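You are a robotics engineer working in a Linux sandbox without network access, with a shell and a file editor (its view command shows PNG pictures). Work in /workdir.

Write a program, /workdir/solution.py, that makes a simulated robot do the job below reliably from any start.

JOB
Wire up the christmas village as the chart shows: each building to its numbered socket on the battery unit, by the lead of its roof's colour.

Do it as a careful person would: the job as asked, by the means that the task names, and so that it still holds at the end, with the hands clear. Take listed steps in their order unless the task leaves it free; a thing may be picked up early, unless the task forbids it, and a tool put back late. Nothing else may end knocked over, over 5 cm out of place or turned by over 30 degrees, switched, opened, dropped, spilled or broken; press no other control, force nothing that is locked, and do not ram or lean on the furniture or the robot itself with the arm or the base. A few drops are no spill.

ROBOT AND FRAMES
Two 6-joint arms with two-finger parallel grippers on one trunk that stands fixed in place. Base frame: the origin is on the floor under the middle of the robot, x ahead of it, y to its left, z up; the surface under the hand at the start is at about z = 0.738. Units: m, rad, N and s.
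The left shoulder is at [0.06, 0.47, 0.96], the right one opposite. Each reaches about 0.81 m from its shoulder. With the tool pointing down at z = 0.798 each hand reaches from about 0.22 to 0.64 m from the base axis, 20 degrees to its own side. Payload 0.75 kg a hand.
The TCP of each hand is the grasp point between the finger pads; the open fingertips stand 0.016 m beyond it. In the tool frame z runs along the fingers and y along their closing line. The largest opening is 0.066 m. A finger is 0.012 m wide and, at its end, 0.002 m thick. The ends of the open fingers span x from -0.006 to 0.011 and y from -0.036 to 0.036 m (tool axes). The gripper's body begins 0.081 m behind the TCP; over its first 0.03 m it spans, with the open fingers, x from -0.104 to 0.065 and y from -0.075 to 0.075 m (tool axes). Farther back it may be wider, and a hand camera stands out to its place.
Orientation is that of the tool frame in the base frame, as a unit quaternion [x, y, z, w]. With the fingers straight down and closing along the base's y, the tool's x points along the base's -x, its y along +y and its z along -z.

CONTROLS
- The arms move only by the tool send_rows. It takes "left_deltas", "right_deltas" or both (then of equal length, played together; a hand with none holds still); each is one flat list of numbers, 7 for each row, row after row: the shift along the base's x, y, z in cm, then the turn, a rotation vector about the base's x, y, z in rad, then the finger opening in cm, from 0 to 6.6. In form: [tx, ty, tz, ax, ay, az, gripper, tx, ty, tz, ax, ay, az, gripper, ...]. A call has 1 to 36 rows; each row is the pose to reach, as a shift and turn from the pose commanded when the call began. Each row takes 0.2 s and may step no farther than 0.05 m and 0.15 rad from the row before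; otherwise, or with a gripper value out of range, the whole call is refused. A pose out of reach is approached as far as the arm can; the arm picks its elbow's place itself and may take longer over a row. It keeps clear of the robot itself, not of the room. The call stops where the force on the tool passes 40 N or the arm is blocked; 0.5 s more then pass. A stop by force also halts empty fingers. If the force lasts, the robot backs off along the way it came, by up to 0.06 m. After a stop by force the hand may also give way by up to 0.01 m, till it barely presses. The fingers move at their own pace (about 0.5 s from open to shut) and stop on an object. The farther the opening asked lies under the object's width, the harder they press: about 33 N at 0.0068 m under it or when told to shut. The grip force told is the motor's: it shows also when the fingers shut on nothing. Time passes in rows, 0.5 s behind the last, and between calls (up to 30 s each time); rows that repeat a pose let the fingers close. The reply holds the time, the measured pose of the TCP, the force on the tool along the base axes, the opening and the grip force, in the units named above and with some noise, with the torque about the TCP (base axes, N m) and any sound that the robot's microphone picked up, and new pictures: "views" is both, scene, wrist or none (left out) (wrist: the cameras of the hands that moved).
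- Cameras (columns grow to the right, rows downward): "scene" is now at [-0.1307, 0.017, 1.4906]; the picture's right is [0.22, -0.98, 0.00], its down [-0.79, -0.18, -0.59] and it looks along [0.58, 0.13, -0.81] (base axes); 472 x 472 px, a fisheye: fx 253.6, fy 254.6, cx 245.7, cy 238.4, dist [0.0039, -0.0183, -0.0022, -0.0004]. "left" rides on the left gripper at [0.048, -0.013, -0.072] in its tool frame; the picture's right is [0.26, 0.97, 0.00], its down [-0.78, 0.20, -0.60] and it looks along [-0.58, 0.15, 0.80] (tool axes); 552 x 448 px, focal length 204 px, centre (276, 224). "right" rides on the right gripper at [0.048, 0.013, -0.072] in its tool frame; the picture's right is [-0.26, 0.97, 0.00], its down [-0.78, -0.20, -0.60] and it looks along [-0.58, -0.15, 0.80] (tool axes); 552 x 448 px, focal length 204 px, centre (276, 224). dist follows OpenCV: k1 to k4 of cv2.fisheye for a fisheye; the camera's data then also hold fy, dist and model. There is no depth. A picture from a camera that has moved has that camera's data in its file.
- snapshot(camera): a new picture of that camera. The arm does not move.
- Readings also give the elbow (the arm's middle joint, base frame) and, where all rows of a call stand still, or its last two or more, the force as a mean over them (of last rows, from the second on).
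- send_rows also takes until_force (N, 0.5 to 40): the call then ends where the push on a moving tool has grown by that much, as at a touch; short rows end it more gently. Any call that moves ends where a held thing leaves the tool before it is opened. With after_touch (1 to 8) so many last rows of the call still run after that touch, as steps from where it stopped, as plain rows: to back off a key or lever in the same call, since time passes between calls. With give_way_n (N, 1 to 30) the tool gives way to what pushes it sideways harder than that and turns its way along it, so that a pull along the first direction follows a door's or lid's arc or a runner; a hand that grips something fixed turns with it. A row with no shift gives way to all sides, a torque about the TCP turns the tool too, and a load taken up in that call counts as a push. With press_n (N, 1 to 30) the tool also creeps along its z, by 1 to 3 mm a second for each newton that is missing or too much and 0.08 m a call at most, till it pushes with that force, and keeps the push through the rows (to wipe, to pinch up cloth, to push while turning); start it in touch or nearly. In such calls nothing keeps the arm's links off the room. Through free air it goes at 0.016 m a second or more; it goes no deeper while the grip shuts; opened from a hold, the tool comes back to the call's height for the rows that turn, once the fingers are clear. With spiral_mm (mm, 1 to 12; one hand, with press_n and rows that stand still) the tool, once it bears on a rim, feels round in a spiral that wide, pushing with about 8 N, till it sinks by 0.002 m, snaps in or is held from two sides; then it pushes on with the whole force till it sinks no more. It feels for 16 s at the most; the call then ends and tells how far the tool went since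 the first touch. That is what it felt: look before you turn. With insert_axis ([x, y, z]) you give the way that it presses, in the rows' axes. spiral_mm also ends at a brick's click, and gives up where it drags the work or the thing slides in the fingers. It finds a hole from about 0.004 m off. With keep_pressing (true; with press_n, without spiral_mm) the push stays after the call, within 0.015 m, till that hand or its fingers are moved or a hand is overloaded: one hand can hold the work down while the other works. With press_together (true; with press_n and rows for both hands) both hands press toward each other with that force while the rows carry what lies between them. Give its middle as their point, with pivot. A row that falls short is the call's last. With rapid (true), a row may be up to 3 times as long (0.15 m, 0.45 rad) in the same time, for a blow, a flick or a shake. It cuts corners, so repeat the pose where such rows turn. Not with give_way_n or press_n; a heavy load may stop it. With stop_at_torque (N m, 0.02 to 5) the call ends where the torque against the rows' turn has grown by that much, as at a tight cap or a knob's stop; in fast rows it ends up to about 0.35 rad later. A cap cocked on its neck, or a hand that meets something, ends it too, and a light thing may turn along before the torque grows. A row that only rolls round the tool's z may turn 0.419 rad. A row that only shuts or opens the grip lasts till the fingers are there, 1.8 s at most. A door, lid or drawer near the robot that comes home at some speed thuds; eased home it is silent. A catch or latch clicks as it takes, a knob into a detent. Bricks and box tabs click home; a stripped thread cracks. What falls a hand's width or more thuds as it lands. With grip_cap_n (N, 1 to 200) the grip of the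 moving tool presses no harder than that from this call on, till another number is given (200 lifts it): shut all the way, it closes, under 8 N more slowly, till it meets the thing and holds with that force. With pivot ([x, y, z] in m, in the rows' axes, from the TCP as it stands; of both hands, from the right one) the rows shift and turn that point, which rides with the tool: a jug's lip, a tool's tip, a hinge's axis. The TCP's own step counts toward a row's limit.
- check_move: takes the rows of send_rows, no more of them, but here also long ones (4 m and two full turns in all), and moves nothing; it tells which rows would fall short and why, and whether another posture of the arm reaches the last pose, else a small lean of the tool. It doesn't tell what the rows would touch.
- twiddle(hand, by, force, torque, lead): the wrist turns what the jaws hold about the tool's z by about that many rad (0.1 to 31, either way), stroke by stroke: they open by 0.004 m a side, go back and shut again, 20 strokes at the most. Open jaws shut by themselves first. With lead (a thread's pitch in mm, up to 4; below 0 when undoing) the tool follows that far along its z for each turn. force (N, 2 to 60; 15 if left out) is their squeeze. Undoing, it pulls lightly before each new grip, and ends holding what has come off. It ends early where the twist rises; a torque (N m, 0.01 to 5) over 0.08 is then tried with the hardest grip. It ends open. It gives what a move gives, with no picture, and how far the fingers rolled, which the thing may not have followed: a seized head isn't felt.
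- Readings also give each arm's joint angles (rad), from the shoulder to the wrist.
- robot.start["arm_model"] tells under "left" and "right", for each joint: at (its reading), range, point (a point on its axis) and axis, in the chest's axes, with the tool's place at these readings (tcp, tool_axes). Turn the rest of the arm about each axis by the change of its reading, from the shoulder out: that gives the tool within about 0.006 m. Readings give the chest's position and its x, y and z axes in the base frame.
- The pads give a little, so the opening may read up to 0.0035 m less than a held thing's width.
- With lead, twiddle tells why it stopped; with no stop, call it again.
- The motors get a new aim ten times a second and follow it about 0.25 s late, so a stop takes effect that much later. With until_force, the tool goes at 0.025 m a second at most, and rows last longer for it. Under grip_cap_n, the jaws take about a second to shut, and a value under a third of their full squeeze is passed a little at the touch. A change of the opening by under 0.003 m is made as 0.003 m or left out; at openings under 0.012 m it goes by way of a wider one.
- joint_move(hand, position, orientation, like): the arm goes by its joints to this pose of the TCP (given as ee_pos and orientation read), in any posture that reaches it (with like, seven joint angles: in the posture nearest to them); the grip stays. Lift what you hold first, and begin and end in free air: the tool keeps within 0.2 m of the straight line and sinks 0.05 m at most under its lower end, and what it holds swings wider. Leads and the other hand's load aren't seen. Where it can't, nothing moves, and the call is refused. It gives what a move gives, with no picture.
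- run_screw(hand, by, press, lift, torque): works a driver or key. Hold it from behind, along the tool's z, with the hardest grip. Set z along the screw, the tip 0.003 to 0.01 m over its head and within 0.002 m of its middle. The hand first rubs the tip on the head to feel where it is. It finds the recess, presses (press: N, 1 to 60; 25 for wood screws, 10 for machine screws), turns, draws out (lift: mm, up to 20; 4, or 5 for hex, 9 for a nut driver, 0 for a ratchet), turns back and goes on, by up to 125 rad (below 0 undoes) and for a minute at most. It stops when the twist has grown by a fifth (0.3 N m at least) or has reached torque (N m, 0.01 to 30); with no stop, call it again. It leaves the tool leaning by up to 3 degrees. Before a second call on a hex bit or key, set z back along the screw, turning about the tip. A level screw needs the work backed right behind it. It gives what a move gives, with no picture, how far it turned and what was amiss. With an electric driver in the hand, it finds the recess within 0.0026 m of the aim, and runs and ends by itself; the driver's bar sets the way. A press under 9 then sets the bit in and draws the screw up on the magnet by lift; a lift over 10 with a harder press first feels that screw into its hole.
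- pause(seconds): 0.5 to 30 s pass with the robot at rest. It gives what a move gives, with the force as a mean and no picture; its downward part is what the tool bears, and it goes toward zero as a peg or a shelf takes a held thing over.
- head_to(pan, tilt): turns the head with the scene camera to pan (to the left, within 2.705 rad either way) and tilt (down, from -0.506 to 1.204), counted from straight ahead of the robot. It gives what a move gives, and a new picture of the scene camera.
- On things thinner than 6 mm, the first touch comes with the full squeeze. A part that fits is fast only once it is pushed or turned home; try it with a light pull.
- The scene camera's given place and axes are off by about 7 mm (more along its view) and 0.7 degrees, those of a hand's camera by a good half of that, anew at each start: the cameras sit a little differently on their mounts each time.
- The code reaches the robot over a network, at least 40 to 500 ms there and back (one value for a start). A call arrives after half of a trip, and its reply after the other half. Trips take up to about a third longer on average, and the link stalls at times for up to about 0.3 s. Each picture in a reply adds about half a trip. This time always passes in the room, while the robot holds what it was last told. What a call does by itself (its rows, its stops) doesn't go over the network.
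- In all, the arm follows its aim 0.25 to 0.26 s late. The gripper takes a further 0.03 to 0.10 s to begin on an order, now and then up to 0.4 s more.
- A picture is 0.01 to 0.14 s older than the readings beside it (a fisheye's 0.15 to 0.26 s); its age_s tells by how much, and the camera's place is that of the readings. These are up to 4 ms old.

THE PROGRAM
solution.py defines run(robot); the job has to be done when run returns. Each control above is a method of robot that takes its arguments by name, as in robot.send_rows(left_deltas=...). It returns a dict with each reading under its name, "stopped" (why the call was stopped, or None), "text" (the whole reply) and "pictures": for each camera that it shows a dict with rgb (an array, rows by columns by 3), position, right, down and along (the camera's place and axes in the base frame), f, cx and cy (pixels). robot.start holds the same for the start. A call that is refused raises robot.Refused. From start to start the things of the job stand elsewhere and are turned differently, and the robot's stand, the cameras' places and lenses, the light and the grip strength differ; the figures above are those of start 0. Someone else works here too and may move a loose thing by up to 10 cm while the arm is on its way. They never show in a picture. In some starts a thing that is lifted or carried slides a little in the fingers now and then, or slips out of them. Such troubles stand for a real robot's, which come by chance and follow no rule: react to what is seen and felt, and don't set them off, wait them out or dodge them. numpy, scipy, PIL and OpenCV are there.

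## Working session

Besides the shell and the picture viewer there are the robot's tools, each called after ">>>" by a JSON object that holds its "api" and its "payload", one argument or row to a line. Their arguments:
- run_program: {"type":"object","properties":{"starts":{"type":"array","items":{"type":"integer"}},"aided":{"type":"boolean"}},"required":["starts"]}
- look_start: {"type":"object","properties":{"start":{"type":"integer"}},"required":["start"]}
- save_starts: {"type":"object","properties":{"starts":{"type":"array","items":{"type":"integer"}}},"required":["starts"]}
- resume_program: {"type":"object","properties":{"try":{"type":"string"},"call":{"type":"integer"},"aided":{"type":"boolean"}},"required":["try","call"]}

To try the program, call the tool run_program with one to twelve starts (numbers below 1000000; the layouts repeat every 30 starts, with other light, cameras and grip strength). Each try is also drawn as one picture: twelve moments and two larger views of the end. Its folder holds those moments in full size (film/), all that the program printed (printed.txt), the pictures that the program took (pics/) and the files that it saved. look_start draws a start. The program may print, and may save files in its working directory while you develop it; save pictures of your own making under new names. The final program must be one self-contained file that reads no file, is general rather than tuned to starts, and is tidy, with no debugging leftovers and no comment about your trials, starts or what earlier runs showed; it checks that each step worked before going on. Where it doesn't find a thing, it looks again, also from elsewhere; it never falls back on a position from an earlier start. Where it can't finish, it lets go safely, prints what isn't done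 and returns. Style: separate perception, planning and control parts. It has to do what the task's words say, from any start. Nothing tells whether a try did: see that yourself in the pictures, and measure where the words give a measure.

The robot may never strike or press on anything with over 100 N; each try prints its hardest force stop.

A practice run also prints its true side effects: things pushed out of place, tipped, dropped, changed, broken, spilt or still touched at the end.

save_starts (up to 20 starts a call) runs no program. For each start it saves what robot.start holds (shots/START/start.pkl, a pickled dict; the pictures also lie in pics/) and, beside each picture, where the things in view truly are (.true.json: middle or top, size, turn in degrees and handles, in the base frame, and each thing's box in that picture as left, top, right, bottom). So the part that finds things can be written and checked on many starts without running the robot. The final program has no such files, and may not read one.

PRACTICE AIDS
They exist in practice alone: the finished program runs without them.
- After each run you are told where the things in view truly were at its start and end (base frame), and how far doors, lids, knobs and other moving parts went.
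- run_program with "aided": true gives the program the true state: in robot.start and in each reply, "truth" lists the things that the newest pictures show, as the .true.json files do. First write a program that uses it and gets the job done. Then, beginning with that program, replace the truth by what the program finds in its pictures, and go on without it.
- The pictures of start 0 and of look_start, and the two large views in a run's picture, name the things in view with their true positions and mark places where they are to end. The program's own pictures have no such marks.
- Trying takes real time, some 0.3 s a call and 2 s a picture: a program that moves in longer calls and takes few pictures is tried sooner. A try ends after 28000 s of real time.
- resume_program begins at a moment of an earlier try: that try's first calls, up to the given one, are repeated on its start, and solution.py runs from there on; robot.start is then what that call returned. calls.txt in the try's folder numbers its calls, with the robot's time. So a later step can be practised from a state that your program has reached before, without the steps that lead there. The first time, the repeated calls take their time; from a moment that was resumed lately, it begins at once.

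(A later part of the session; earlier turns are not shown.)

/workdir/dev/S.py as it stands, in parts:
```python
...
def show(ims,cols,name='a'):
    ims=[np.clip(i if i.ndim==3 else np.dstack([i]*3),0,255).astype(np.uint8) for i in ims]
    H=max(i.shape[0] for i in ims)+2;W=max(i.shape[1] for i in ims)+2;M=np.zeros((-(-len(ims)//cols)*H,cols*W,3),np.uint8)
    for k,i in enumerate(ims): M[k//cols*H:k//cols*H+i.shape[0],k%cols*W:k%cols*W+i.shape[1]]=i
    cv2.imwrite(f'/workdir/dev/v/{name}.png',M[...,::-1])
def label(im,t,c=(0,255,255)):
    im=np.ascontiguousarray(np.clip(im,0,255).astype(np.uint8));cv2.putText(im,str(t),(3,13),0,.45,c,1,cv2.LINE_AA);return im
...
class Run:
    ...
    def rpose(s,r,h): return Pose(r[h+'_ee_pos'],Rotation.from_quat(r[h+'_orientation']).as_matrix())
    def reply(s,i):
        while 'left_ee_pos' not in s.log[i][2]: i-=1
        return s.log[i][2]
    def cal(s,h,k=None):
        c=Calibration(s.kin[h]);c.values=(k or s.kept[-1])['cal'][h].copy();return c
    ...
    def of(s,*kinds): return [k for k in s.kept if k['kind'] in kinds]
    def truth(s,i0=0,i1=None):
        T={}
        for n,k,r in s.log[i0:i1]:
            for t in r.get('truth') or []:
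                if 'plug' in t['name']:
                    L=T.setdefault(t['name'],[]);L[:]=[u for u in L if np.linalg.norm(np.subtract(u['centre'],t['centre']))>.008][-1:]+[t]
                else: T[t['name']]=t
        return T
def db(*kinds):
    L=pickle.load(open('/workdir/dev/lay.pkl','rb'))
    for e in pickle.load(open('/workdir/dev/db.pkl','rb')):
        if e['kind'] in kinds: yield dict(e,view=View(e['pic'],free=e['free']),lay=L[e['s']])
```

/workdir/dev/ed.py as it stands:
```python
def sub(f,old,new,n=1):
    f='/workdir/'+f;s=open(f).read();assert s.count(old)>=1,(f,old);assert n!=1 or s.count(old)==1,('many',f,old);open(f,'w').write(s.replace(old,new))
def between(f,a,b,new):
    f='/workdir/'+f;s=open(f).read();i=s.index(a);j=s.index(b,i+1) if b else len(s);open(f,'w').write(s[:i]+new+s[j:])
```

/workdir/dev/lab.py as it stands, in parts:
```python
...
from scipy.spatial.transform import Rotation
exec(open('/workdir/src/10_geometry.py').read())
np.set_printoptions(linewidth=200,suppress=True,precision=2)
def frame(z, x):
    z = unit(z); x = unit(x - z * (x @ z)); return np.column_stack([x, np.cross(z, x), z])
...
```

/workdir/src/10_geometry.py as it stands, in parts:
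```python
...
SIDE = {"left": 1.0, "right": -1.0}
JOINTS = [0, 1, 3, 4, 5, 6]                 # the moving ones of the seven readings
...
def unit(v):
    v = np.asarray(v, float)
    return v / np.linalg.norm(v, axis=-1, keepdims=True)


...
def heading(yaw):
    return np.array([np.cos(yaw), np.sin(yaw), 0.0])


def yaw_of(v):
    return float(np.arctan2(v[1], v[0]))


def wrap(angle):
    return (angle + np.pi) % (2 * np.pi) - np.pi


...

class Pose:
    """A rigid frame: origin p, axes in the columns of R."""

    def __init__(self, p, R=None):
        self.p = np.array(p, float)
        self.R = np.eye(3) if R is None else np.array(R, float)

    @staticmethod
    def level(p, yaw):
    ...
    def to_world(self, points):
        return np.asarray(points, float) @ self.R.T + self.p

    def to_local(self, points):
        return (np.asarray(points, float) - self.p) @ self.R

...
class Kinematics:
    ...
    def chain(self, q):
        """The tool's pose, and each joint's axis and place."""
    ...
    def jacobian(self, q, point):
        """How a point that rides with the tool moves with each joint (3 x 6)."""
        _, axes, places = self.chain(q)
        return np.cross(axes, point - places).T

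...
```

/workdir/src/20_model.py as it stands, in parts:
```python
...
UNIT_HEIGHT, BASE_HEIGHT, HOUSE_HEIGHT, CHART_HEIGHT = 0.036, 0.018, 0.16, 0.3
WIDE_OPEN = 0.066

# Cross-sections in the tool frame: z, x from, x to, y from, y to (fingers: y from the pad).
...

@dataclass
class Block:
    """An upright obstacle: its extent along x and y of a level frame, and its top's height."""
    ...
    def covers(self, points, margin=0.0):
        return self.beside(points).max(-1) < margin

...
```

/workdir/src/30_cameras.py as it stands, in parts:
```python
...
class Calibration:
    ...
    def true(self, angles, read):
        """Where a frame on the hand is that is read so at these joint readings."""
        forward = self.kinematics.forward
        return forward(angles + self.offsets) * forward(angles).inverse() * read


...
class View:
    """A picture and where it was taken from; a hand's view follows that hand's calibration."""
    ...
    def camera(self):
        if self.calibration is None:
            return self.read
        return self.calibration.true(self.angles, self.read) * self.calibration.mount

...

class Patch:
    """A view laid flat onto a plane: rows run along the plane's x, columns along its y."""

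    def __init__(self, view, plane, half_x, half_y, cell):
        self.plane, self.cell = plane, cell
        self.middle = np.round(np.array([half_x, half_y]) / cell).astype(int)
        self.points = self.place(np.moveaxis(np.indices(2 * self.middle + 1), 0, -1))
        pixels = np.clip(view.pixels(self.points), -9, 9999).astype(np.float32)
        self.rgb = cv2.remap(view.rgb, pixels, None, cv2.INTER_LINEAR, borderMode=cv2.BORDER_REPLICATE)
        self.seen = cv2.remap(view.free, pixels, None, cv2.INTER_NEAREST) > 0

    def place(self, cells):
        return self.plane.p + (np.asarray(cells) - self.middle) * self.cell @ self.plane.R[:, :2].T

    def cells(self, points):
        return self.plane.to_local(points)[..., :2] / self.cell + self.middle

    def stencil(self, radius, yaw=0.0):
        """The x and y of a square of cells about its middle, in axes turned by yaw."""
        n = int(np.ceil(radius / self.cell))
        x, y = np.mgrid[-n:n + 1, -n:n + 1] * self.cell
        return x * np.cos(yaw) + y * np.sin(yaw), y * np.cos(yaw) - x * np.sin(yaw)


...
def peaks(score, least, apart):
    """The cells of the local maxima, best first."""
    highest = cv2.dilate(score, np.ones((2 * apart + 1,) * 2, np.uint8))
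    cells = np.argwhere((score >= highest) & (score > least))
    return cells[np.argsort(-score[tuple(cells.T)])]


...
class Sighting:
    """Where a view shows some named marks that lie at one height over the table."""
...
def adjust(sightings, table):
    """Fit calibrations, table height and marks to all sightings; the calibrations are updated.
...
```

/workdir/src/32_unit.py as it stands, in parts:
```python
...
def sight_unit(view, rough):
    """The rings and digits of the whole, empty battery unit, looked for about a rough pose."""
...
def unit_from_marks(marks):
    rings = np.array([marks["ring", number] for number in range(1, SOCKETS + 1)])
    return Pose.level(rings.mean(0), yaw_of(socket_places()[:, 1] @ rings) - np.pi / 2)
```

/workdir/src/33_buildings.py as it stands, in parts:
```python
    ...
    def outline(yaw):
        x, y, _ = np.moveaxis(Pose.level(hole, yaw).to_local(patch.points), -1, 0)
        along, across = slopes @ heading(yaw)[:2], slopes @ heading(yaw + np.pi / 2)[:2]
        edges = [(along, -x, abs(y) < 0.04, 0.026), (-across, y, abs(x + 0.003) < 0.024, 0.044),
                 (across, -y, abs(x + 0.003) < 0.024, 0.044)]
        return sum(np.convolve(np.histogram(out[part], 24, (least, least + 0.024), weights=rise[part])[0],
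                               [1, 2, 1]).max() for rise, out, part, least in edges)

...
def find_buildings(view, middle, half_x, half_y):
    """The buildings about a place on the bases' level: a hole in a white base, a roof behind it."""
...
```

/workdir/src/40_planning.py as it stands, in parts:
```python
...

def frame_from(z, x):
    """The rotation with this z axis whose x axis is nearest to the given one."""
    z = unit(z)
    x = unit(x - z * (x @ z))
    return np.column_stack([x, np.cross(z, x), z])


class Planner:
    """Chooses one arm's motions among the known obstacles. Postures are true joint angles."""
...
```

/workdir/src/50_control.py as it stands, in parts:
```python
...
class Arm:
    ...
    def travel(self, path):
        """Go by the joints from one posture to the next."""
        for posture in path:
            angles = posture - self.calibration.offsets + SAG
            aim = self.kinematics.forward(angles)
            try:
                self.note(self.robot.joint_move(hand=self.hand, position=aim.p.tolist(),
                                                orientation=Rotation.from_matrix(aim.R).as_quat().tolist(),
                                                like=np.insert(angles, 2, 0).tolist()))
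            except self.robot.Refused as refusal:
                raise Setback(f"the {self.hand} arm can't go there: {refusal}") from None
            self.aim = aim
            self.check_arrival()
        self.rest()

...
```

View /workdir/dev/v/b.png

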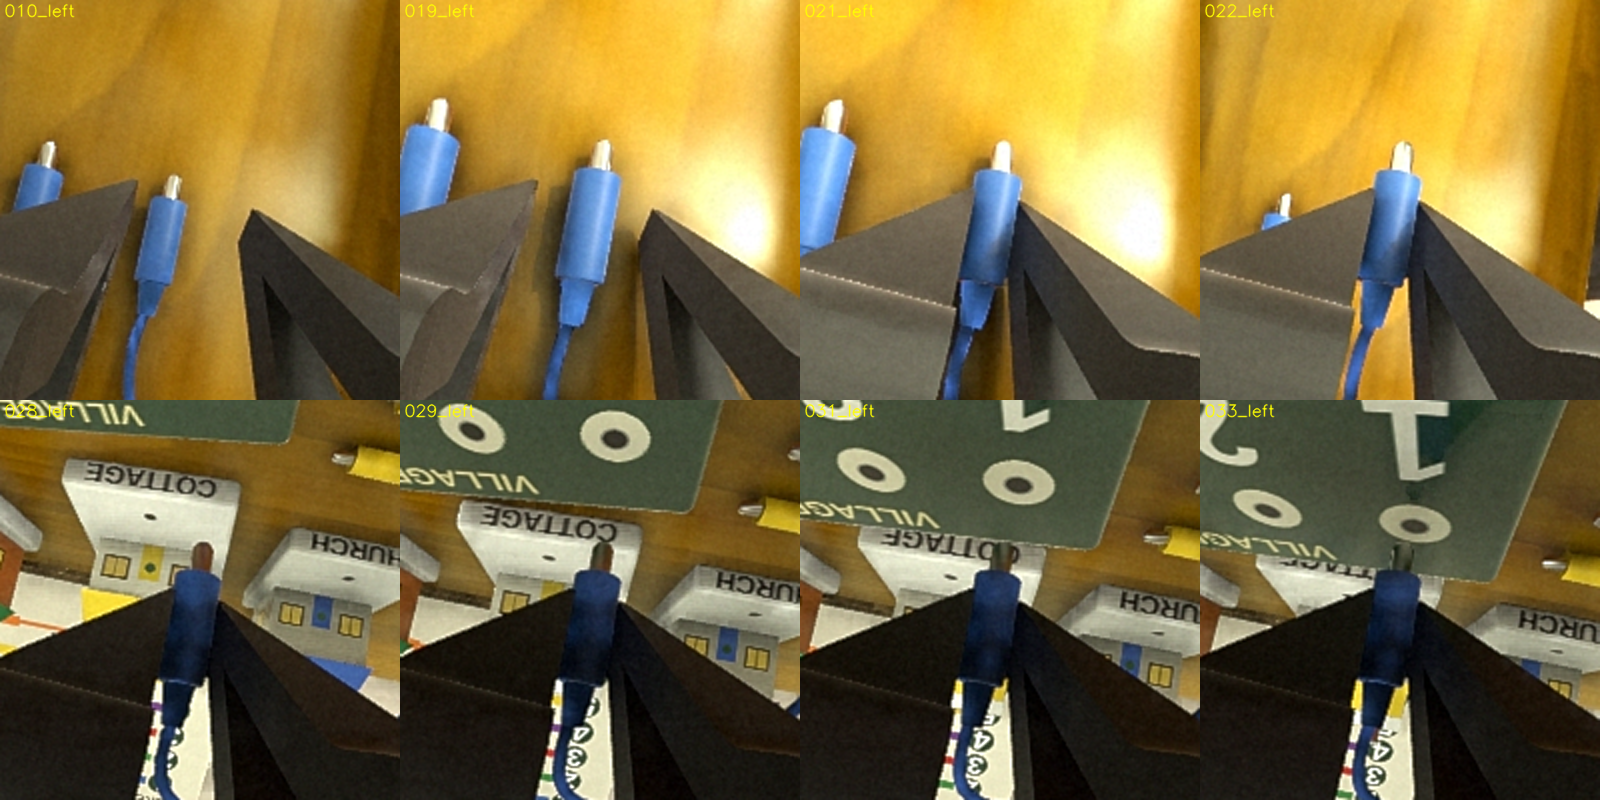

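```bash
cd /workdir && cat > dev/t.py <<'E'
import sys;sys.path.insert(0,'/workdir/dev')
from S import *
L=pickle.load(open('/workdir/dev/lay.pkl','rb'))
for s in (0,14,15,16,23,26):
    r=Run(f'016_start{s}');cal={h:r.cal(h) for h in SIDE};v=r.kept[-1]['village'];S=[];names=[]
    for k in r.of('cal','houses','leads'):
        view=r.view(k,cal)
        if k['kind']=='cal':
            x=sight_unit(view,v.unit)
            if x: S.append(x)
        B=[b for b in find_buildings(view,np.r_[v.unit.p[0]+.12,0,v.table+.018],.14,.55) if np.linalg.norm(b.frame.p-view.camera.p)<.4]
        N=[]
        for b in B:
            j=[i for i,p in enumerate(names) if np.linalg.norm(p-b.frame.p)<.03]
            if not j: names.append(b.frame.p);j=[len(names)-1]
            N.append(('hole',j[0]))
        if B: S.append(Sighting(view,N,BASE_HEIGHT,np.array([b.frame.p for b in B])))
    t0=time.time();t,marks,mis=adjust(S,v.table);T=r.truth()
    print(s,len(S),'t %.1f'%(time.time()-t0),'table',round((t-L[s]['table'])*1e3,1),'unit',((unit_from_marks(marks).p-L[s]['unit'][0])*1e3).round(1),'battery unit' in T)
    print('  unit',np.array([m for m,x in zip(mis,S) if x.height==UNIT_HEIGHT]));print('  hole',np.array([m for m,x in zip(mis,S) if x.height!=UNIT_HEIGHT]))
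    for h in SIDE: print('  ',h,(cal[h].values*1e3).round(1))
E
python3 dev/t.py
```

```text
0 48 t 2.9 table -2.7 unit [ 8.4 -0.8 -2.7] True
  unit [0.37 0.65 0.39 0.21 0.72 0.26 0.12 0.37 0.18 0.49 0.53 0.39 0.15 0.17 0.13 0.15 0.19 0.26 0.11 0.27 0.23 0.18 0.13 0.28]
  hole [0.28 0.51 0.27 0.25 0.11 0.13 0.35 0.14 0.16 0.13 0.14 0.15 0.24 0.05 0.1  0.06 0.06 0.07 0.37 0.19 0.54 0.06 0.21 0.15]
   left [ 16.6  12.1  -6.6 -41.8 -48.8   6.8  -2.9  -0.   -0.4   4.8  -6.   -2.5]
   right [ -7.4   4.8  -1.4  12.4 -32.4  34.   -3.2   0.3   3.7   2.5  -2.3  -0.2]
14 43 t 1.9 table 2.9 unit [ 6.5 -2.   2.9] True
  unit [0.3  0.18 0.43 0.27 0.21 0.28 0.21 0.29 0.78 0.15 0.22 0.1  0.08 0.11 0.07 0.2  0.09 0.1  0.16 0.17 0.08 0.11 0.08]
  hole [0.13 0.33 0.17 0.29 0.31 0.27 0.22 0.16 0.18 0.26 0.4  0.19 0.35 0.12 0.19 0.1  0.24 0.06 0.16 0.1 ]
   left [ 32.4   9.  -18.4 -70.6 -23.3  45.1  -2.9   1.2  -0.2 -11.1  -1.1  -1.3]
   right [  0.7  -0.5  -5.6 -15.2 -10.5  12.4   1.    0.4   7.8   0.1   0.7   0.7]
15 41 t 3.0 table 4.1 unit [ 0.4 -0.1  4.1] False
  unit [0.09 0.16 0.1  0.14 0.22 0.16 0.17 0.18 0.1  0.17 0.17 0.16 0.12 0.14 0.15 0.19 0.13 0.11 0.19 0.06 0.17 0.16 0.1  0.17]
  hole [0.5  0.35 0.25 0.32 0.32 0.36 0.29 0.41 0.32 0.64 0.54 0.33 0.75 0.22 0.43 0.15 0.3 ]
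   left [  6.9  -3.4  -0.6 -39.    5.7  40.2  -0.8   2.6  -9.5   7.3  -5.3  -4.1]
   right [ 13.1  -3.8 -10.3 -11.3 -11.8  57.1   3.2  -0.4  -5.1   2.6  -1.5  -0.9]
16 45 t 2.0 table -4.1 unit [-0.3 -0.1 -4.1] False
  unit [0.16 0.18 0.33 0.19 0.16 0.1  0.09 0.3  0.19 0.17 0.19 0.18 0.21 0.2  0.14 0.23 0.15 0.11 0.12 0.2  0.15 0.14 0.17 0.11]
  hole [0.18 0.15 0.3  0.1  0.33 0.09 0.13 0.16 0.17 0.12 0.09 0.26 0.33 0.3  0.18 0.17 0.35 0.4  0.16 0.22 0.1 ]
   left [  4.    8.3   3.8  -7.2 -15.3   5.1  -1.1   0.3 -11.7  10.1   0.7   0.8]
   right [ -4.3   4.5  10.3   8.5 -15.7 -42.7   0.2  -0.9  -1.1   1.3   2.2   0.5]
23 41 t 2.1 table -1.6 unit [-2.7 -0.  -1.6] True
  unit [0.08 0.1  0.37 0.19 0.11 0.13 0.48 0.09 0.32 0.15 0.17 0.3  0.12 0.23 0.12 0.09 0.15 0.2  0.16 0.13 0.2  0.18 0.23 0.22]
  hole [0.11 0.21 0.09 0.26 0.14 0.46 0.43 0.28 0.1  0.27 0.22 0.14 0.3  0.2  0.24 0.3  0.39]
   left [ 18.7   7.9  -7.6 -41.6   3.4   0.9   1.8   4.   -2.7  -4.8   1.5   1. ]
   right [ -6.    0.6   6.2  13.9   6.2 -19.1   6.4  -3.8  -2.2   8.   -3.5  -3.8]
26 43 t 2.6 table 0.3 unit [-5.6  1.2  0.3] True
  unit [0.12 0.17 0.24 0.27 0.27 0.14 0.18 0.1  0.18 0.22 0.22 0.08 0.13 0.12 0.11 0.21 0.16 0.15 0.15 0.14 0.18 0.12 0.18 0.14]
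  hole [0.25 0.11 0.17 0.06 0.19 0.14 0.22 0.25 0.26 0.17 0.15 0.2  0.07 0.25 0.14 0.38 0.04 0.1  0.23]
   left [ -7.9  -1.4   1.1  16.3  32.  -15.6   0.5  -2.6  -2.    0.3  -5.8  -3.4]
   right [ -7.9  -3.9   7.2  21.6  16.9 -16.1   1.4   2.1   6.5  -0.9  -0.4  -0.8]
```

```bash
cd /workdir && cat > dev/t.py <<'E'
import sys;sys.path.insert(0,'/workdir/dev')
from S import *
r=Run('016_start0');cal=r.cal('left');print(cal.values*1e3)
ims=[]
for run,idx in (('007',(19,21,22)),('008',(-3,))):
    log=pickle.load(open(f'/workdir/runs/{run}_start0/log.pkl','rb'))
    for i in idx:
        while 'left' not in (log[i][2].get('pictures') or {}): i-=1
        rep=log[i][2];j=i
        while 'left_ee_pos' not in log[j][2]: j-=1
        q=np.array(log[j][2]['left_joint angles'])[JOINTS];v=View(rep['pictures']['left'],cal,q);T=cal.true(q,r.rpose(log[j][2],'left'))
        b=np.radians(48);ax=np.array([np.sin(b),0,np.cos(b)]);F=T*Pose([0,0,.010],frame_from(np.array([np.cos(b),0,-np.sin(b)]),ax))
        print(F.to_local(v.camera.p)*1e3,F.p*1e3)
        p=Patch(v,F,.035,.016,.0001);im=p.rgb[::-1,::-1].copy()
        if run=='008': im=255*(im/255)**.5
        im[::50,:10]=(255,0,0);im[::10,:4]=(255,0,0);im[350,:30]=(255,0,0);im[:10,10::50]=(255,0,0);ims.append(im)
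show(ims,4)
E
python3 dev/t.py
```

```text
[ 16.14  10.33  -6.25 -41.82 -48.89  11.25  -3.04  -0.23  -0.71   3.84  -4.83  -2.16]
[-18.88  16.05  94.  ] [305.14 137.62 800.66]Traceback (most recent call last):
  File "/workdir/dev/t.py", line 8, in <module>
    while 'left' not in (log[i][2].get('pictures') or {}): i-=1
                         ~~~^^^
IndexError: list index out of range
```

View /workdir/dev/v/a.png

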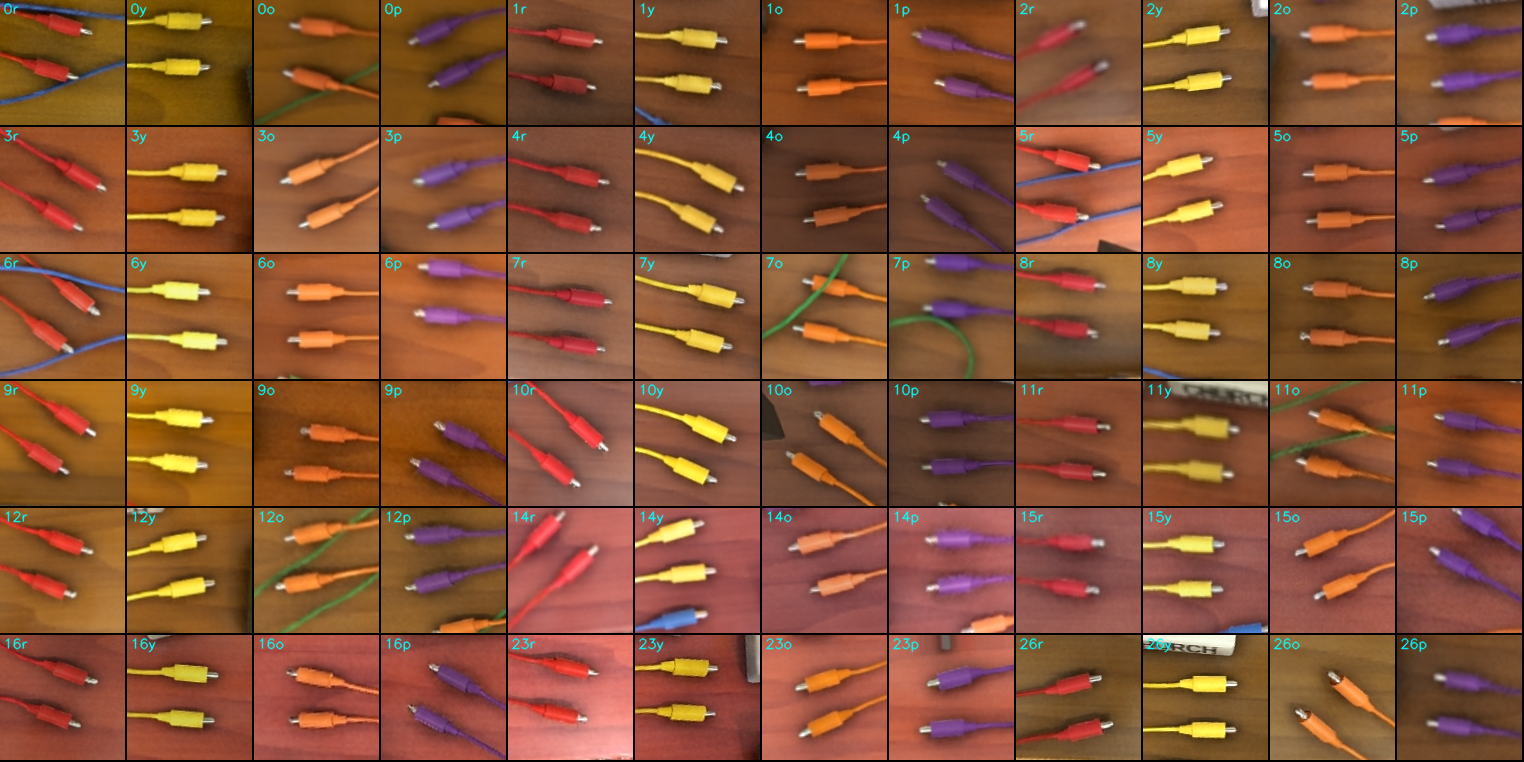

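```bash
cd /workdir && sed -i "s/for i in idx:/for i in [n for n,l in enumerate(log) if 'left' in (l[2].get('pictures') or {})][-len(idx):]:/" dev/t.py && rm dev/v/a.png && python3 dev/t.py
```

```text
[ 16.14  10.33  -6.25 -41.82 -48.89  11.25  -3.04  -0.23  -0.71   3.84  -4.83  -2.16]
[-19.05  16.22  94.01] [298.01 141.26 743.02]
[-18.78  16.07  94.22] [296.81 140.63 742.93]
[-18.88  16.05  94.  ] [305.14 137.62 800.66]
[-18.9   16.05  94.07] [411.65 155.29 802.44]
```

View /workdir/dev/v/a.png

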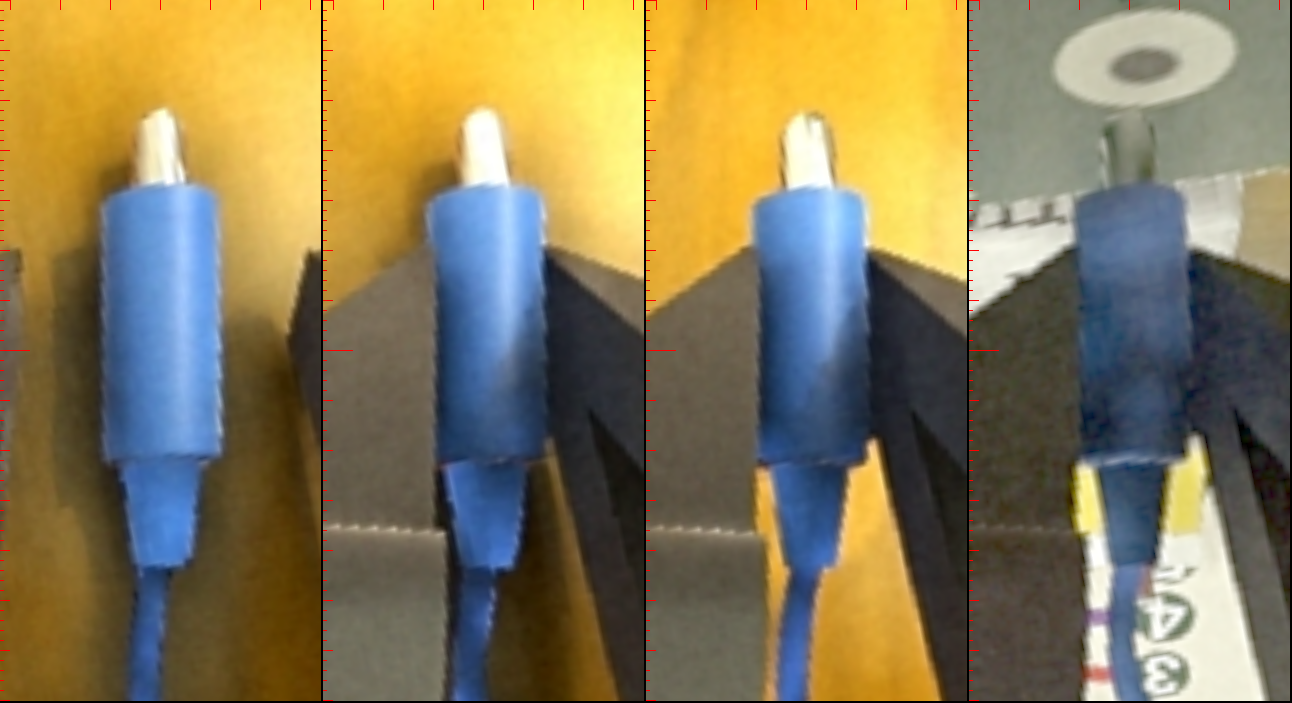

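```bash
cd /workdir && cat > dev/t.py <<'E'
import sys;sys.path.insert(0,'/workdir/dev')
from S import *
D=[]
for s in (0,14,15,16,23,26):
    r=Run(f'016_start{s}')
    for i,(n,k,rep) in enumerate(r.log):
        if n=='joint_move' and r.log[i+1][0]=='pause':
            h=k['hand'];kin=r.kin[h];q=np.array(r.log[i+1][2][h+'_joint angles'])[JOINTS];q0=np.array(r.reply(i-1)[h+'_joint angles'])[JOINTS]
            aim=np.array(k['like'])[JOINTS];T,ax,pl=kin.chain(q)
            lev=kin.jacobian(q,T.p-.1*T.R[:,2])[2];lw=kin.jacobian(q,pl[3])[2];le=kin.jacobian(q,pl[2])[2]
            D.append((s,aim-q,q-q0,lev,lw,le,q))
S,lag,dq,lev,lw,le,Q=map(np.array,zip(*D))
for j in range(6):
    m=(abs(dq[:,j])>.03)&(abs(lag[:,j])<.06)&(abs(Q[:,4])>.2);sg=np.sign(dq[m,j]);one=np.ones(m.sum());l=lev[m,j]
    for nm,A in (('const',np.c_[one,sg]),('lever',np.c_[l,sg,sg*abs(l)]),('lever+1',np.c_[one,l,sg,sg*abs(l)]),('full',np.c_[one,l,lw[m,j],le[m,j],sg,sg*abs(l),sg*abs(lw[m,j]),sg*abs(le[m,j])])):
        c=np.linalg.lstsq(A,lag[m,j]*1e3,rcond=None)[0];e=lag[m,j]*1e3-A@c
        print(j,nm,m.sum(),c.round(1),'rms %.1f'%e.std(),[round(float((e*sg)[S[m]==s].mean()),1) for s in (0,14,15,16,23,26)] if nm=='lever' else '')
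print(lev.mean(0),lev.std(0))
E
python3 dev/t.py; grep -n "cmd-q" runs/006_start0/lab.txt | sed -n 22,60p | cut -c1-130
```

```text
0 const 231 [-0.   3.6] rms 2.4 
0 lever 231 [0.  3.6 0. ] rms 2.4 [-0.4, -0.0, -0.7, -0.4, 0.3, 1.1]
0 lever+1 231 [-0.   0.   3.6  0. ] rms 2.4 
0 full 231 [-0.   0.   0.   0.   3.6  0.   0.   0. ] rms 2.4 
1 const 225 [-16.4   8.6] rms 5.9 
1 lever 225 [40.6 -2.9 30.2] rms 2.3 [0.3, -0.3, -0.5, 0.2, -0.1, 0.4]
1 lever+1 225 [ 3.9 48.8 -1.8 28.5] rms 2.2 
1 full 225 [-1.  22.8  9.4 20.4 -0.  18.8  1.8 12.8] rms 2.0 
2 const 234 [-9.6  8.2] rms 3.8 
2 lever 234 [31.9  9.5 -5. ] rms 3.7 [1.1, -1.4, -1.0, -0.5, 0.8, 0.8]
2 lever+1 234 [-2.7 23.1  9.2 -3.9] rms 3.7 
2 full 234 [-2.5 14.1 10.4  0.   8.1  2.1 -2.6  0. ] rms 3.7 
3 const 225 [-0.8  2.3] rms 4.5 
3 lever 225 [78.9  0.9 32.6] rms 3.5 [0.1, -0.3, -0.9, 0.0, 0.5, 0.5]
3 lever+1 225 [ 0.2 80.7  0.8 34. ] rms 3.5 
3 full 225 [ 0.2 80.7 -0.  -0.   0.8 34.   0.   0. ] rms 3.5 
4 const 233 [-0.2  1.9] rms 3.7 
4 lever 233 [63.5  1.6  3.1] rms 3.2 [1.1, 0.0, 0.3, -0.4, -0.7, -0.2]
4 lever+1 233 [-0.2 63.3  1.6  3. ] rms 3.2 
4 full 233 [-0.2 63.2  0.   0.   2.2  0.1  0.  -2.5] rms 3.2 
5 const 233 [0.4 4.9] rms 3.8 
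5 lever 233 [-0.   4.9 -0. ] rms 3.8 [-0.3, -0.6, 1.0, 0.5, 0.0, -0.6]
5 lever+1 233 [ 0.4  0.   4.9 -0. ] rms 3.8 
5 full 233 [ 0.4 -0.  -0.   0.5  4.4  0.   0.   6. ] rms 3.8 
[ 0.   -0.44 -0.3  -0.01 -0.    0.  ] [0.   0.1  0.03 0.03 0.03 0.  ]
55:26 send  34.9  [407.5 157.7 835.3] F [0.6, 0.0, -0.9] w 0.0 24.0 cmd-q [  4 -15  -6   5  -4  -4] {'stops so far': '1, the harde
56:27 send  35.9  [406.8 156.4 835.6] F [1.6, -0.4, 0.3] w 0.0 24.1 cmd-q [  5 -17  -1   9  -6  -7] {'stops so far': '1, the harde
57:28 send  37.0  [404.9 156.7 834.8] F [1.6, -1.9, -0.2] w 0.0 24.4 cmd-q [  5 -20  -1   8  -4  -8] {'stops so far': '1, the hard
58:29 send  38.0  [403.5 156.2 834.7] F [1.4, -1.0, -1.4] w 0.0 24.3 cmd-q [  5 -22   3   2  -5  -3] {'stops so far': '1, the hard
59:30 send  39.0  [400.6 157.  833. ] F [2.0, -1.6, -1.0] w 0.0 23.9 cmd-q [  5 -25   3  -2  -5   4] {'stops so far': '1, the hard
60:31 send  40.1  [399.3 157.6 831.8] F [3.3, -2.0, -1.1] w 0.0 24.1 cmd-q [  7 -27   1   3  -5   0] {'stops so far': '1, the hard
61:32 send  41.1  [399.1 157.7 831.6] F [1.4, -1.1, -2.4] w 0.0 24.3 cmd-q [  2 -25  -4   5  -3  -6] {'stops so far': '1, the hard
62:33 send  42.3  [398.9 157.9 831.4] F [-0.5, -1.3, -1.0] w 0.0 24.1 cmd-q [ -3 -22  -9   2   0  -6] {'stops so far': '1, the har
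63:34 send  43.3  [399.1 157.3 832. ] F [1.6, -2.1, -0.9] w 0.0 24.1 cmd-q [ -6 -25  -2  -2   0   1] {'stops so far': '1, the hard
64:35 send  44.4  [399.  158.5 831.7] F [1.8, -2.4, -0.8] w 0.0 24.1 cmd-q [ -6 -26  -1   2   1  -2] {'stops so far': '1, the hard
65:36 send  45.4  [399.1 159.7 831.4] F [2.3, -2.9, -0.8] w 0.0 23.8 cmd-q [ -8 -30   2   1   2  -1] {'stops so far': '1, the hard
66:37 send  46.5  [398.9 162.4 831.3] F [1.7, -3.0, -1.1] w 0.0 24.4 cmd-q [ -8 -28   0   4   0  -3] {'stops so far': '1, the hard
67:38 send  47.5  [400.4 164.5 832. ] F [1.9, -1.8, -2.0] w 0.0 24.2 cmd-q [ -4 -28   1   1  -1   0] {'stops so far': '1, the hard
68:39 send  48.5  [400.  165.1 831.5] F [0.6, -0.2, -1.5] w 0.0 24.0 cmd-q [ -1 -24  -5   1  -3  -1] {'stops so far': '1, the hard
69:40 send  49.5  [399.4 165.5 831.2] F [-0.6, 0.3, -0.9] w 0.0 23.3 cmd-q [  2 -21 -12   3  -5  -5] {'stops so far': '1, the hard
70:41 send  50.6  [399.4 165.  831.5] F [-0.6, 1.6, -1.1] w 0.0 24.3 cmd-q [  5 -17 -16   7  -4  -9] {'stops so far': '1, the hard
71:42 send  51.8  [399.5 162.7 833.2] F [-1.3, 1.9, -0.2] w 0.0 23.9 cmd-q [  4 -14 -16   3  -3  -6] {'stops so far': '1, the hard
72:43 send  52.8  [399.8 160.1 834.8] F [-0.7, 2.9, -0.2] w 0.0 24.5 cmd-q [  4 -10 -15   0  -4  -4] {'stops so far': '1, the hard
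73:44 send  53.9  [400.6 157.5 836. ] F [-0.4, 2.5, 1.1] w 0.0 24.0 cmd-q [  4  -9 -12   1  -4  -5] {'stops so far': '1, the harde
74:45 send  55.0  [401.3 156.5 836.3] F [-1.0, 2.9, 1.2] w 0.0 24.3 cmd-q [  7  -7 -15   4  -4  -6] {'stops so far': '1, the harde
75:46 send  56.0  [401.1 155.6 836.6] F [0.9, -0.5, 1.2] w 0.0 24.4 cmd-q [  2 -12  -7   1  -2   2] {'stops so far': '1, the harde
76:47 send  57.1  [401.2 155.1 836.8] F [0.9, -1.9, 0.7] w 0.0 23.5 cmd-q [ -2 -15  -1  -3   0   6] {'stops so far': '1, the harde
77:48 send  58.1  [401.  155.4 836.5] F [1.7, -0.9, -1.1] w 0.0 23.5 cmd-q [ -2 -21  -1   4   0  -6] {'stops so far': '1, the hard
78:49 send  59.3  [400.4 156.2 835.8] F [0.8, -1.4, -2.0] w 0.0 24.3 cmd-q [ -2 -26  -2   5  -1  -7] {'stops so far': '1, the hard
79:50 send  60.3  [400.3 156.4 836.4] F [0.7, -1.4, -1.7] w 0.0 24.2 cmd-q [ -2 -28  -2   7  -1 -12] {'stops so far': '1, the hard
80:51 send  61.5  [400.1 156.5 838.4] F [0.6, -1.5, -1.7] w 0.0 24.4 cmd-q [ -2 -29  -3   8  -2  -8] {'stops so far': '1, the hard
81:52 send  62.6  [399.8 156.5 840.5] F [1.5, -0.7, -1.7] w 0.0 24.1 cmd-q [ -2 -27  -4   5  -3  -7] {'stops so far': '1, the hard
82:53 send  63.7  [400.  156.3 840.9] F [1.5, -1.7, -0.2] w 0.0 23.9 cmd-q [ -2 -22  -3  -1  -2   6] {'stops so far': '1, the hard
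83:54 send  64.8  [400.4 156.1 841.7] F [0.3, -1.4, 0.1] w 0.0 24.1 cmd-q [ -2 -16  -2  -3  -1   4] {'stops so far': '1, the harde
84:55 send  65.9  [401.2 155.  842.6] F [0.4, -1.3, 0.1] w 0.0 24.2 cmd-q [ -2 -11  -2   0  -1   3] {'stops so far': '1, the harde
85:56 send  67.0  [401.6 154.4 842.3] F [0.4, -0.1, 2.0] w 0.0 23.5 cmd-q [-2 -7 -1  1  0  1] {'stops so far': '1, the hardest at 
86:57 send  68.0  [401.7 154.2 839.5] F [0.1, -0.6, 1.7] w 0.0 23.7 cmd-q [-2 -8 -1  2  0 -3] {'stops so far': '1, the hardest at 
87:58 send  69.1  [402.1 154.2 838.7] F [0.2, -0.6, 1.8] w 0.0 23.4 cmd-q [-2 -7  0  0  0 -2] {'stops so far': '1, the hardest at 
88:59 send  70.1  [401.8 153.9 837.5] F [0.1, -1.3, 1.9] w 0.0 23.9 cmd-q [-2 -4  0 -4  1  5] {'stops so far': '1, the hardest at 
89:60 send  71.1  [401.8 153.9 837.4] F [0.6, 0.4, -0.2] w 0.0 24.4 cmd-q [ -2 -10   0   7   0  -7] {'stops so far': '1, the harde
90:61 send  72.2  [401.4 154.9 836.7] F [1.5, -0.4, -0.5] w 0.0 24.0 cmd-q [ -2 -15  -1   4   0 -10] {'stops so far': '1, the hard
91:62 send  73.3  [398.7 158.3 824.6] F [-0.2, -0.8, 0.7] w 0.0 24.3 cmd-q [ -6  -6   1 -13   0  13] {'stops so far': '1, the hard
93:63 send  74.5  [399.8 159.9 812. ] F [-0.1, -0.7, 1.6] w 0.0 24.3 cmd-q [-6 -2 -4 -3  0  4] {'stops so far': '1, the hardest at
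```

```bash
cd /workdir && python3 - <<'E'
import sys;sys.path.insert(0,'/workdir/dev')
from ed import *
sub('src/20_model.py','''WIDE_OPEN = 0.066
''','''PLUG_RADIUS, BODY_HALF, PLUG_HALF = 0.006, 0.013, 0.023     # pin and cord sleeve end at PLUG_HALF
HUES = {"red": 0, "orange": 25, "yellow": 56, "green": 125, "blue": 218, "purple": 278}
WIDE_OPEN = 0.066
''')
sub('src/20_model.py','''@dataclass
class Village:''','''@dataclass(eq=False)
class Plug:
    colour: str
    middle: np.ndarray
    axis: np.ndarray                                # toward the pin
    score: float = 0.0

    def carried(self, frame):
        """The plug in the outer frame, where it is given in this one."""
        return Plug(self.colour, frame.to_world(self.middle), frame.R @ self.axis, self.score)

    @property
    def tip(self):
        return self.middle + PLUG_HALF * self.axis


@dataclass
class Village:''')
sub('src/40_planning.py','''def frame_from(z, x):
    """The rotation with this z axis whose x axis is nearest to the given one."""
    z = unit(z)
    x = unit(x - z * (x @ z))
    return np.column_stack([x, np.cross(z, x), z])


''','')
sub('src/10_geometry.py','''class Pose:''','''def frame_from(z, x):
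    """The rotation with this z axis whose x axis is nearest to the given one."""
    z = unit(z)
    x = unit(x - z * (x @ z))
    return np.column_stack([x, np.cross(z, x), z])


class Pose:''')
sub('src/30_cameras.py','''        pixels = np.clip(view.pixels(self.points), -9, 9999).astype(np.float32)
        self.rgb = cv2.remap(view.rgb, pixels, None, cv2.INTER_LINEAR, borderMode=cv2.BORDER_REPLICATE)
        self.seen = cv2.remap(view.free, pixels, None, cv2.INTER_NEAREST) > 0
''','''        pixels = view.pixels(self.points)
        self.rgb = sample(view.rgb, pixels)
        self.seen = sample(view.free, pixels, cv2.BORDER_CONSTANT) > 0
''')
sub('src/30_cameras.py','''class Patch:''','''def sample(image, pixels, border=cv2.BORDER_REPLICATE):
    """The image's values at a two-dimensional array of pixels."""
    return cv2.remap(image, np.clip(pixels, -9, 9999).astype(np.float32), None, cv2.INTER_LINEAR, borderMode=border)


class Patch:''')
E
cat > src/34_plugs.py <<'E'
# ----------------------------------------------------------------------------
# Perception: the plugs
# ----------------------------------------------------------------------------

def tint(rgb):
    """Colours on a scale on which a change of hue counts for more than light and shade."""
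    level = np.log(rgb + 15)
    return level - 0.55 * level.mean(-1, keepdims=True)


def colour_name(ratio):
    """The lead colour that a colour is, given in shares of white; None if it is greyish."""
    hue, saturation, _ = cv2.cvtColor(np.float32([[ratio]]), cv2.COLOR_RGB2HSV)[0, 0]
    return min(HUES, key=lambda name: abs(wrap(np.radians(hue - HUES[name])))) if saturation > 0.25 else None


def plug_outline():
    """Points round a plug's coloured part: x toward the pin, y, a rim's height, the outward x and y."""
    def rim(x, y):
        return x, y, np.sqrt(PLUG_RADIUS**2 - y**2), np.sign(x), 0

    half = ([(x, PLUG_RADIUS, 0, 0, 1) for x in np.linspace(-0.0115, 0.0115, 12)]
            + [(x, 0.0042 + 0.15 * (x + BODY_HALF), 0, 0, 1) for x in np.linspace(-0.0215, -0.0155, 5)]
            + [rim(BODY_HALF, y) for y in np.linspace(0.0005, 0.0048, 5)]
            + [rim(-BODY_HALF, 0.0052)] * 2)
    return np.vstack([half, np.multiply(half, [1, -1, 1, 1, -1])])


OUTLINE = plug_outline()
OUTLINE_IN_HAND = OUTLINE[(OUTLINE[:, 0] > 0.007) | (OUTLINE[:, 0] <= -BODY_HALF)]
SCATTER = np.vstack([np.zeros(5), np.random.default_rng(0).uniform(-1, 1, (300, 5))])


def outline_scores(lens, tints, middles, axes, outline, gap):
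    """How well the pictures show a plug at each of many poses, given in the camera's frame."""
    x, y, rim, out_x, out_y = outline.T
    behind = np.sum(middles * axes, -1, keepdims=True)
    facing = unit(behind * axes - middles)
    frames = np.stack([axes, np.cross(facing, axes), facing], 1)
    z = rim * np.sign((x + behind) * out_x)
    spots = [(x + gap * out_x, y + gap * out_y), (x - gap * out_x, y - gap * out_y), (0.7 * x, 0.3 * y)]
    pixels = [lens.pixels(middles[:, None] + np.stack(np.broadcast_arrays(*spot, z), -1) @ frames) for spot in spots]
    scores = []
    for image in tints:
        outer, inner, core = (sample(image, part) for part in pixels)
        step = np.linalg.norm(outer - core, axis=-1) - np.linalg.norm(inner - core, axis=-1)
        scores.append(np.mean(step / (abs(step) + 0.25), -1))
    return np.mean(scores, 0)


def fit_plug(lens, tints, guess, shifts, swings, gaps, outline=OUTLINE):
    """Move a plug, in the camera's frame, onto its outline in the pictures, in ever finer steps.

    The rows of shifts (up to three) and swings (up to two) tell how far its middle and axis may move.
    """
    middle, axis, scale = guess.middle, guess.axis, 1.0
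    for gap in gaps:
        middles = middle + scale * SCATTER[:, :len(shifts)] @ shifts
        axes = unit(axis + scale * SCATTER[:, 3:3 + len(swings)] @ swings)
        scores = outline_scores(lens, tints, middles, axes, outline, gap)
        best = np.argsort(-scores)[:4]
        middle, axis, scale = middles[best].mean(0), unit(axes[best].mean(0)), scale * 0.55
    return Plug(guess.colour, middle, axis, float(scores[best].mean()))


def plug_colours(view, plug):
    """The colours of a plug's body and pin, in shares of white."""
    along = np.array([np.linspace(-0.006, 0.011, 9), np.linspace(0.0165, 0.0205, 9)])
    return np.median(sample(view.rgb, view.pixels(plug.middle + along[..., None] * plug.axis)), 1) / view.white


def find_blobs(patch, white):
    """The places of coloured spots that are thicker than a cord."""
    ground = cv2.medianBlur(patch.rgb.astype(np.uint8), 27).astype(np.float32)
    ratio = patch.rgb / white
    strength = np.linalg.norm(tint(patch.rgb) - tint(ground), axis=-1) * (np.ptp(ratio, axis=-1) > 0.1)
    thick = cv2.morphologyEx(strength, cv2.MORPH_OPEN, cv2.getStructuringElement(cv2.MORPH_ELLIPSE, (5, 5)))
    return patch.place(peaks(cv2.GaussianBlur(thick, (0, 0), 3) * patch.seen, 0.06, 6))


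def lying_plug(view, place):
    """The plug that lies about this place, level and in any direction, or None."""
    camera, lens, tints = view.camera, view.lens, [view.tint]
    grid = np.array([(x, y, 0) for x in np.linspace(-0.008, 0.008, 5) for y in np.linspace(-0.008, 0.008, 5)])
    middles = np.repeat(camera.to_local(place + grid), 18, 0)
    axes = np.tile([heading(yaw) @ camera.R for yaw in np.arange(18) * np.pi / 9], (len(grid), 1))
    best = outline_scores(lens, tints, middles, axes, OUTLINE, 0.0028).argmax()
    fine = min(0.002, 1.3 * middles[best, 2] / lens.focal[0])
    plug = max((fit_plug(lens, tints, Plug(None, middles[best], axis), 0.005 * camera.R[:2],
                         [0.3 * np.cross(camera.R[2], axis)], np.linspace(0.0022, fine, 4))
                for axis in (axes[best], -axes[best])), key=lambda plug: plug.score).carried(camera)
    return plug
E
cat > dev/t.py <<'E'
import sys;sys.path.insert(0,'/workdir/dev')
from S import *
R=[];t0=time.time();miss=0
for n,e in enumerate(db('leads')):
    v=e['view'];v.white=e['white'];v.tint=tint(v.rgb);c=v.camera;z=e['table']+.006;d=e['lay'];t=e['table']
    rad=1.0*(c.p[2]-z);p=Patch(v,Pose(np.r_[c.p[:2],z]),rad,rad,.0015)
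    B=[Block(Pose.level(q,y),(.02,.3),(-.07,.07),t+.16) for q,y in d['holes'].values()]
    TP=[(col,q,y) for col,P in d['plugs'].items() for q,y in P];hit=set()
    for b in find_blobs(p,v.white):
        if np.linalg.norm(b[:2]-c.p[:2])>rad or any(k.covers(b) for k in B) or not Patch(v,Pose(b),.022,.022,.011).seen.all(): continue
        pl=lying_plug(v,b);body,pin=plug_colours(v,pl)
        k=min(range(len(TP)),key=lambda k:np.linalg.norm(TP[k][1][:2]-pl.middle[:2]));col,q,y=TP[k];dist=np.linalg.norm(q[:2]-pl.middle[:2])
        im=Patch(v,Pose.level(pl.middle,yaw_of(pl.axis)),.035,.018,.0006).rgb[::-1,::-1]
        if dist<.018: hit.add(k)
        R.append(dict(s=e['s'],n=n,true=dist<.018,col=col,dy=np.degrees(wrap(yaw_of(pl.axis)-y)),score=pl.score,body=body,pin=pin,im=im,name=colour_name(body)))
    for k,(col,q,y) in enumerate(TP):
        if k not in hit and np.linalg.norm(q[:2]-c.p[:2])<rad-.02 and Patch(v,Pose(q),.035,.035,.011).seen.all(): print('miss',e['s'],n,col)
print(time.time()-t0,n,len(R),sum(r['true'] for r in R))
pickle.dump(R,open('/tmp/R.pkl','wb'))
T=[r for r in R if r['true']];F=[r for r in R if not r['true']]
print('true',np.percentile([r['score'] for r in T],[0,1,5,25,50]),'false',np.percentile([r['score'] for r in F],[50,75,95,99,100]))
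print('dy',np.percentile([abs(r['dy']) for r in T],[50,90,95,99,100]),'wrong colour',[(r['s'],r['col'],r['name']) for r in T if r['col']!=r['name']])
for c in HUES:
    H=np.array([cv2.cvtColor(np.float32([[r['body']]]),cv2.COLOR_RGB2HSV)[0,0] for r in T if r['col']==c==r['name']]);H[:,0]=(H[:,0]+30)%360-30;print(c,len(H),np.percentile(H,[0,50,100],axis=0).T.ravel())
T.sort(key=lambda r:r['score']-(abs(r['dy'])>12)-(r['col']!=r['name']));F.sort(key=lambda r:-r['score'])
show([label(r['im'],'%.2f'%r['score']) for r in T[:48]+F[:48]],24)
E
python3 dev/t.py
```

```text
miss 5 32 yellow
miss 14 78 yellow
miss 14 78 yellow
miss 14 80 red
miss 14 80 red
miss 14 80 blue
miss 14 80 blue
miss 14 80 yellow
miss 14 80 yellow
51.106621980667114 107 2724 387
true [0.22 0.34 0.51 0.61 0.66] false [0.33 0.38 0.47 0.54 0.72]
dy [  0.68   2.1    2.5  162.4  179.88] wrong colour [(3, 'green', 'orange'), (7, 'green', None), (14, 'green', 'red')]
red 84 [-5.9   0.66  6.59  0.55  0.7   0.79  0.7   0.95  1.31]
orange 72 [18.38 24.98 30.24  0.46  0.7   0.84  0.54  1.15  1.58]
yellow 42 [46.21 54.24 75.44  0.37  0.62  0.81  1.    1.16  1.37]
green 70 [115.06 123.05 130.43   0.34   0.46   0.53   0.58   0.74   1.05]
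blue 57 [215.92 219.61 221.87   0.52   0.6    0.66   0.76   0.94   1.29]
purple 59 [270.56 274.26 287.11   0.44   0.49   0.57   0.63   0.78   1.01]
```

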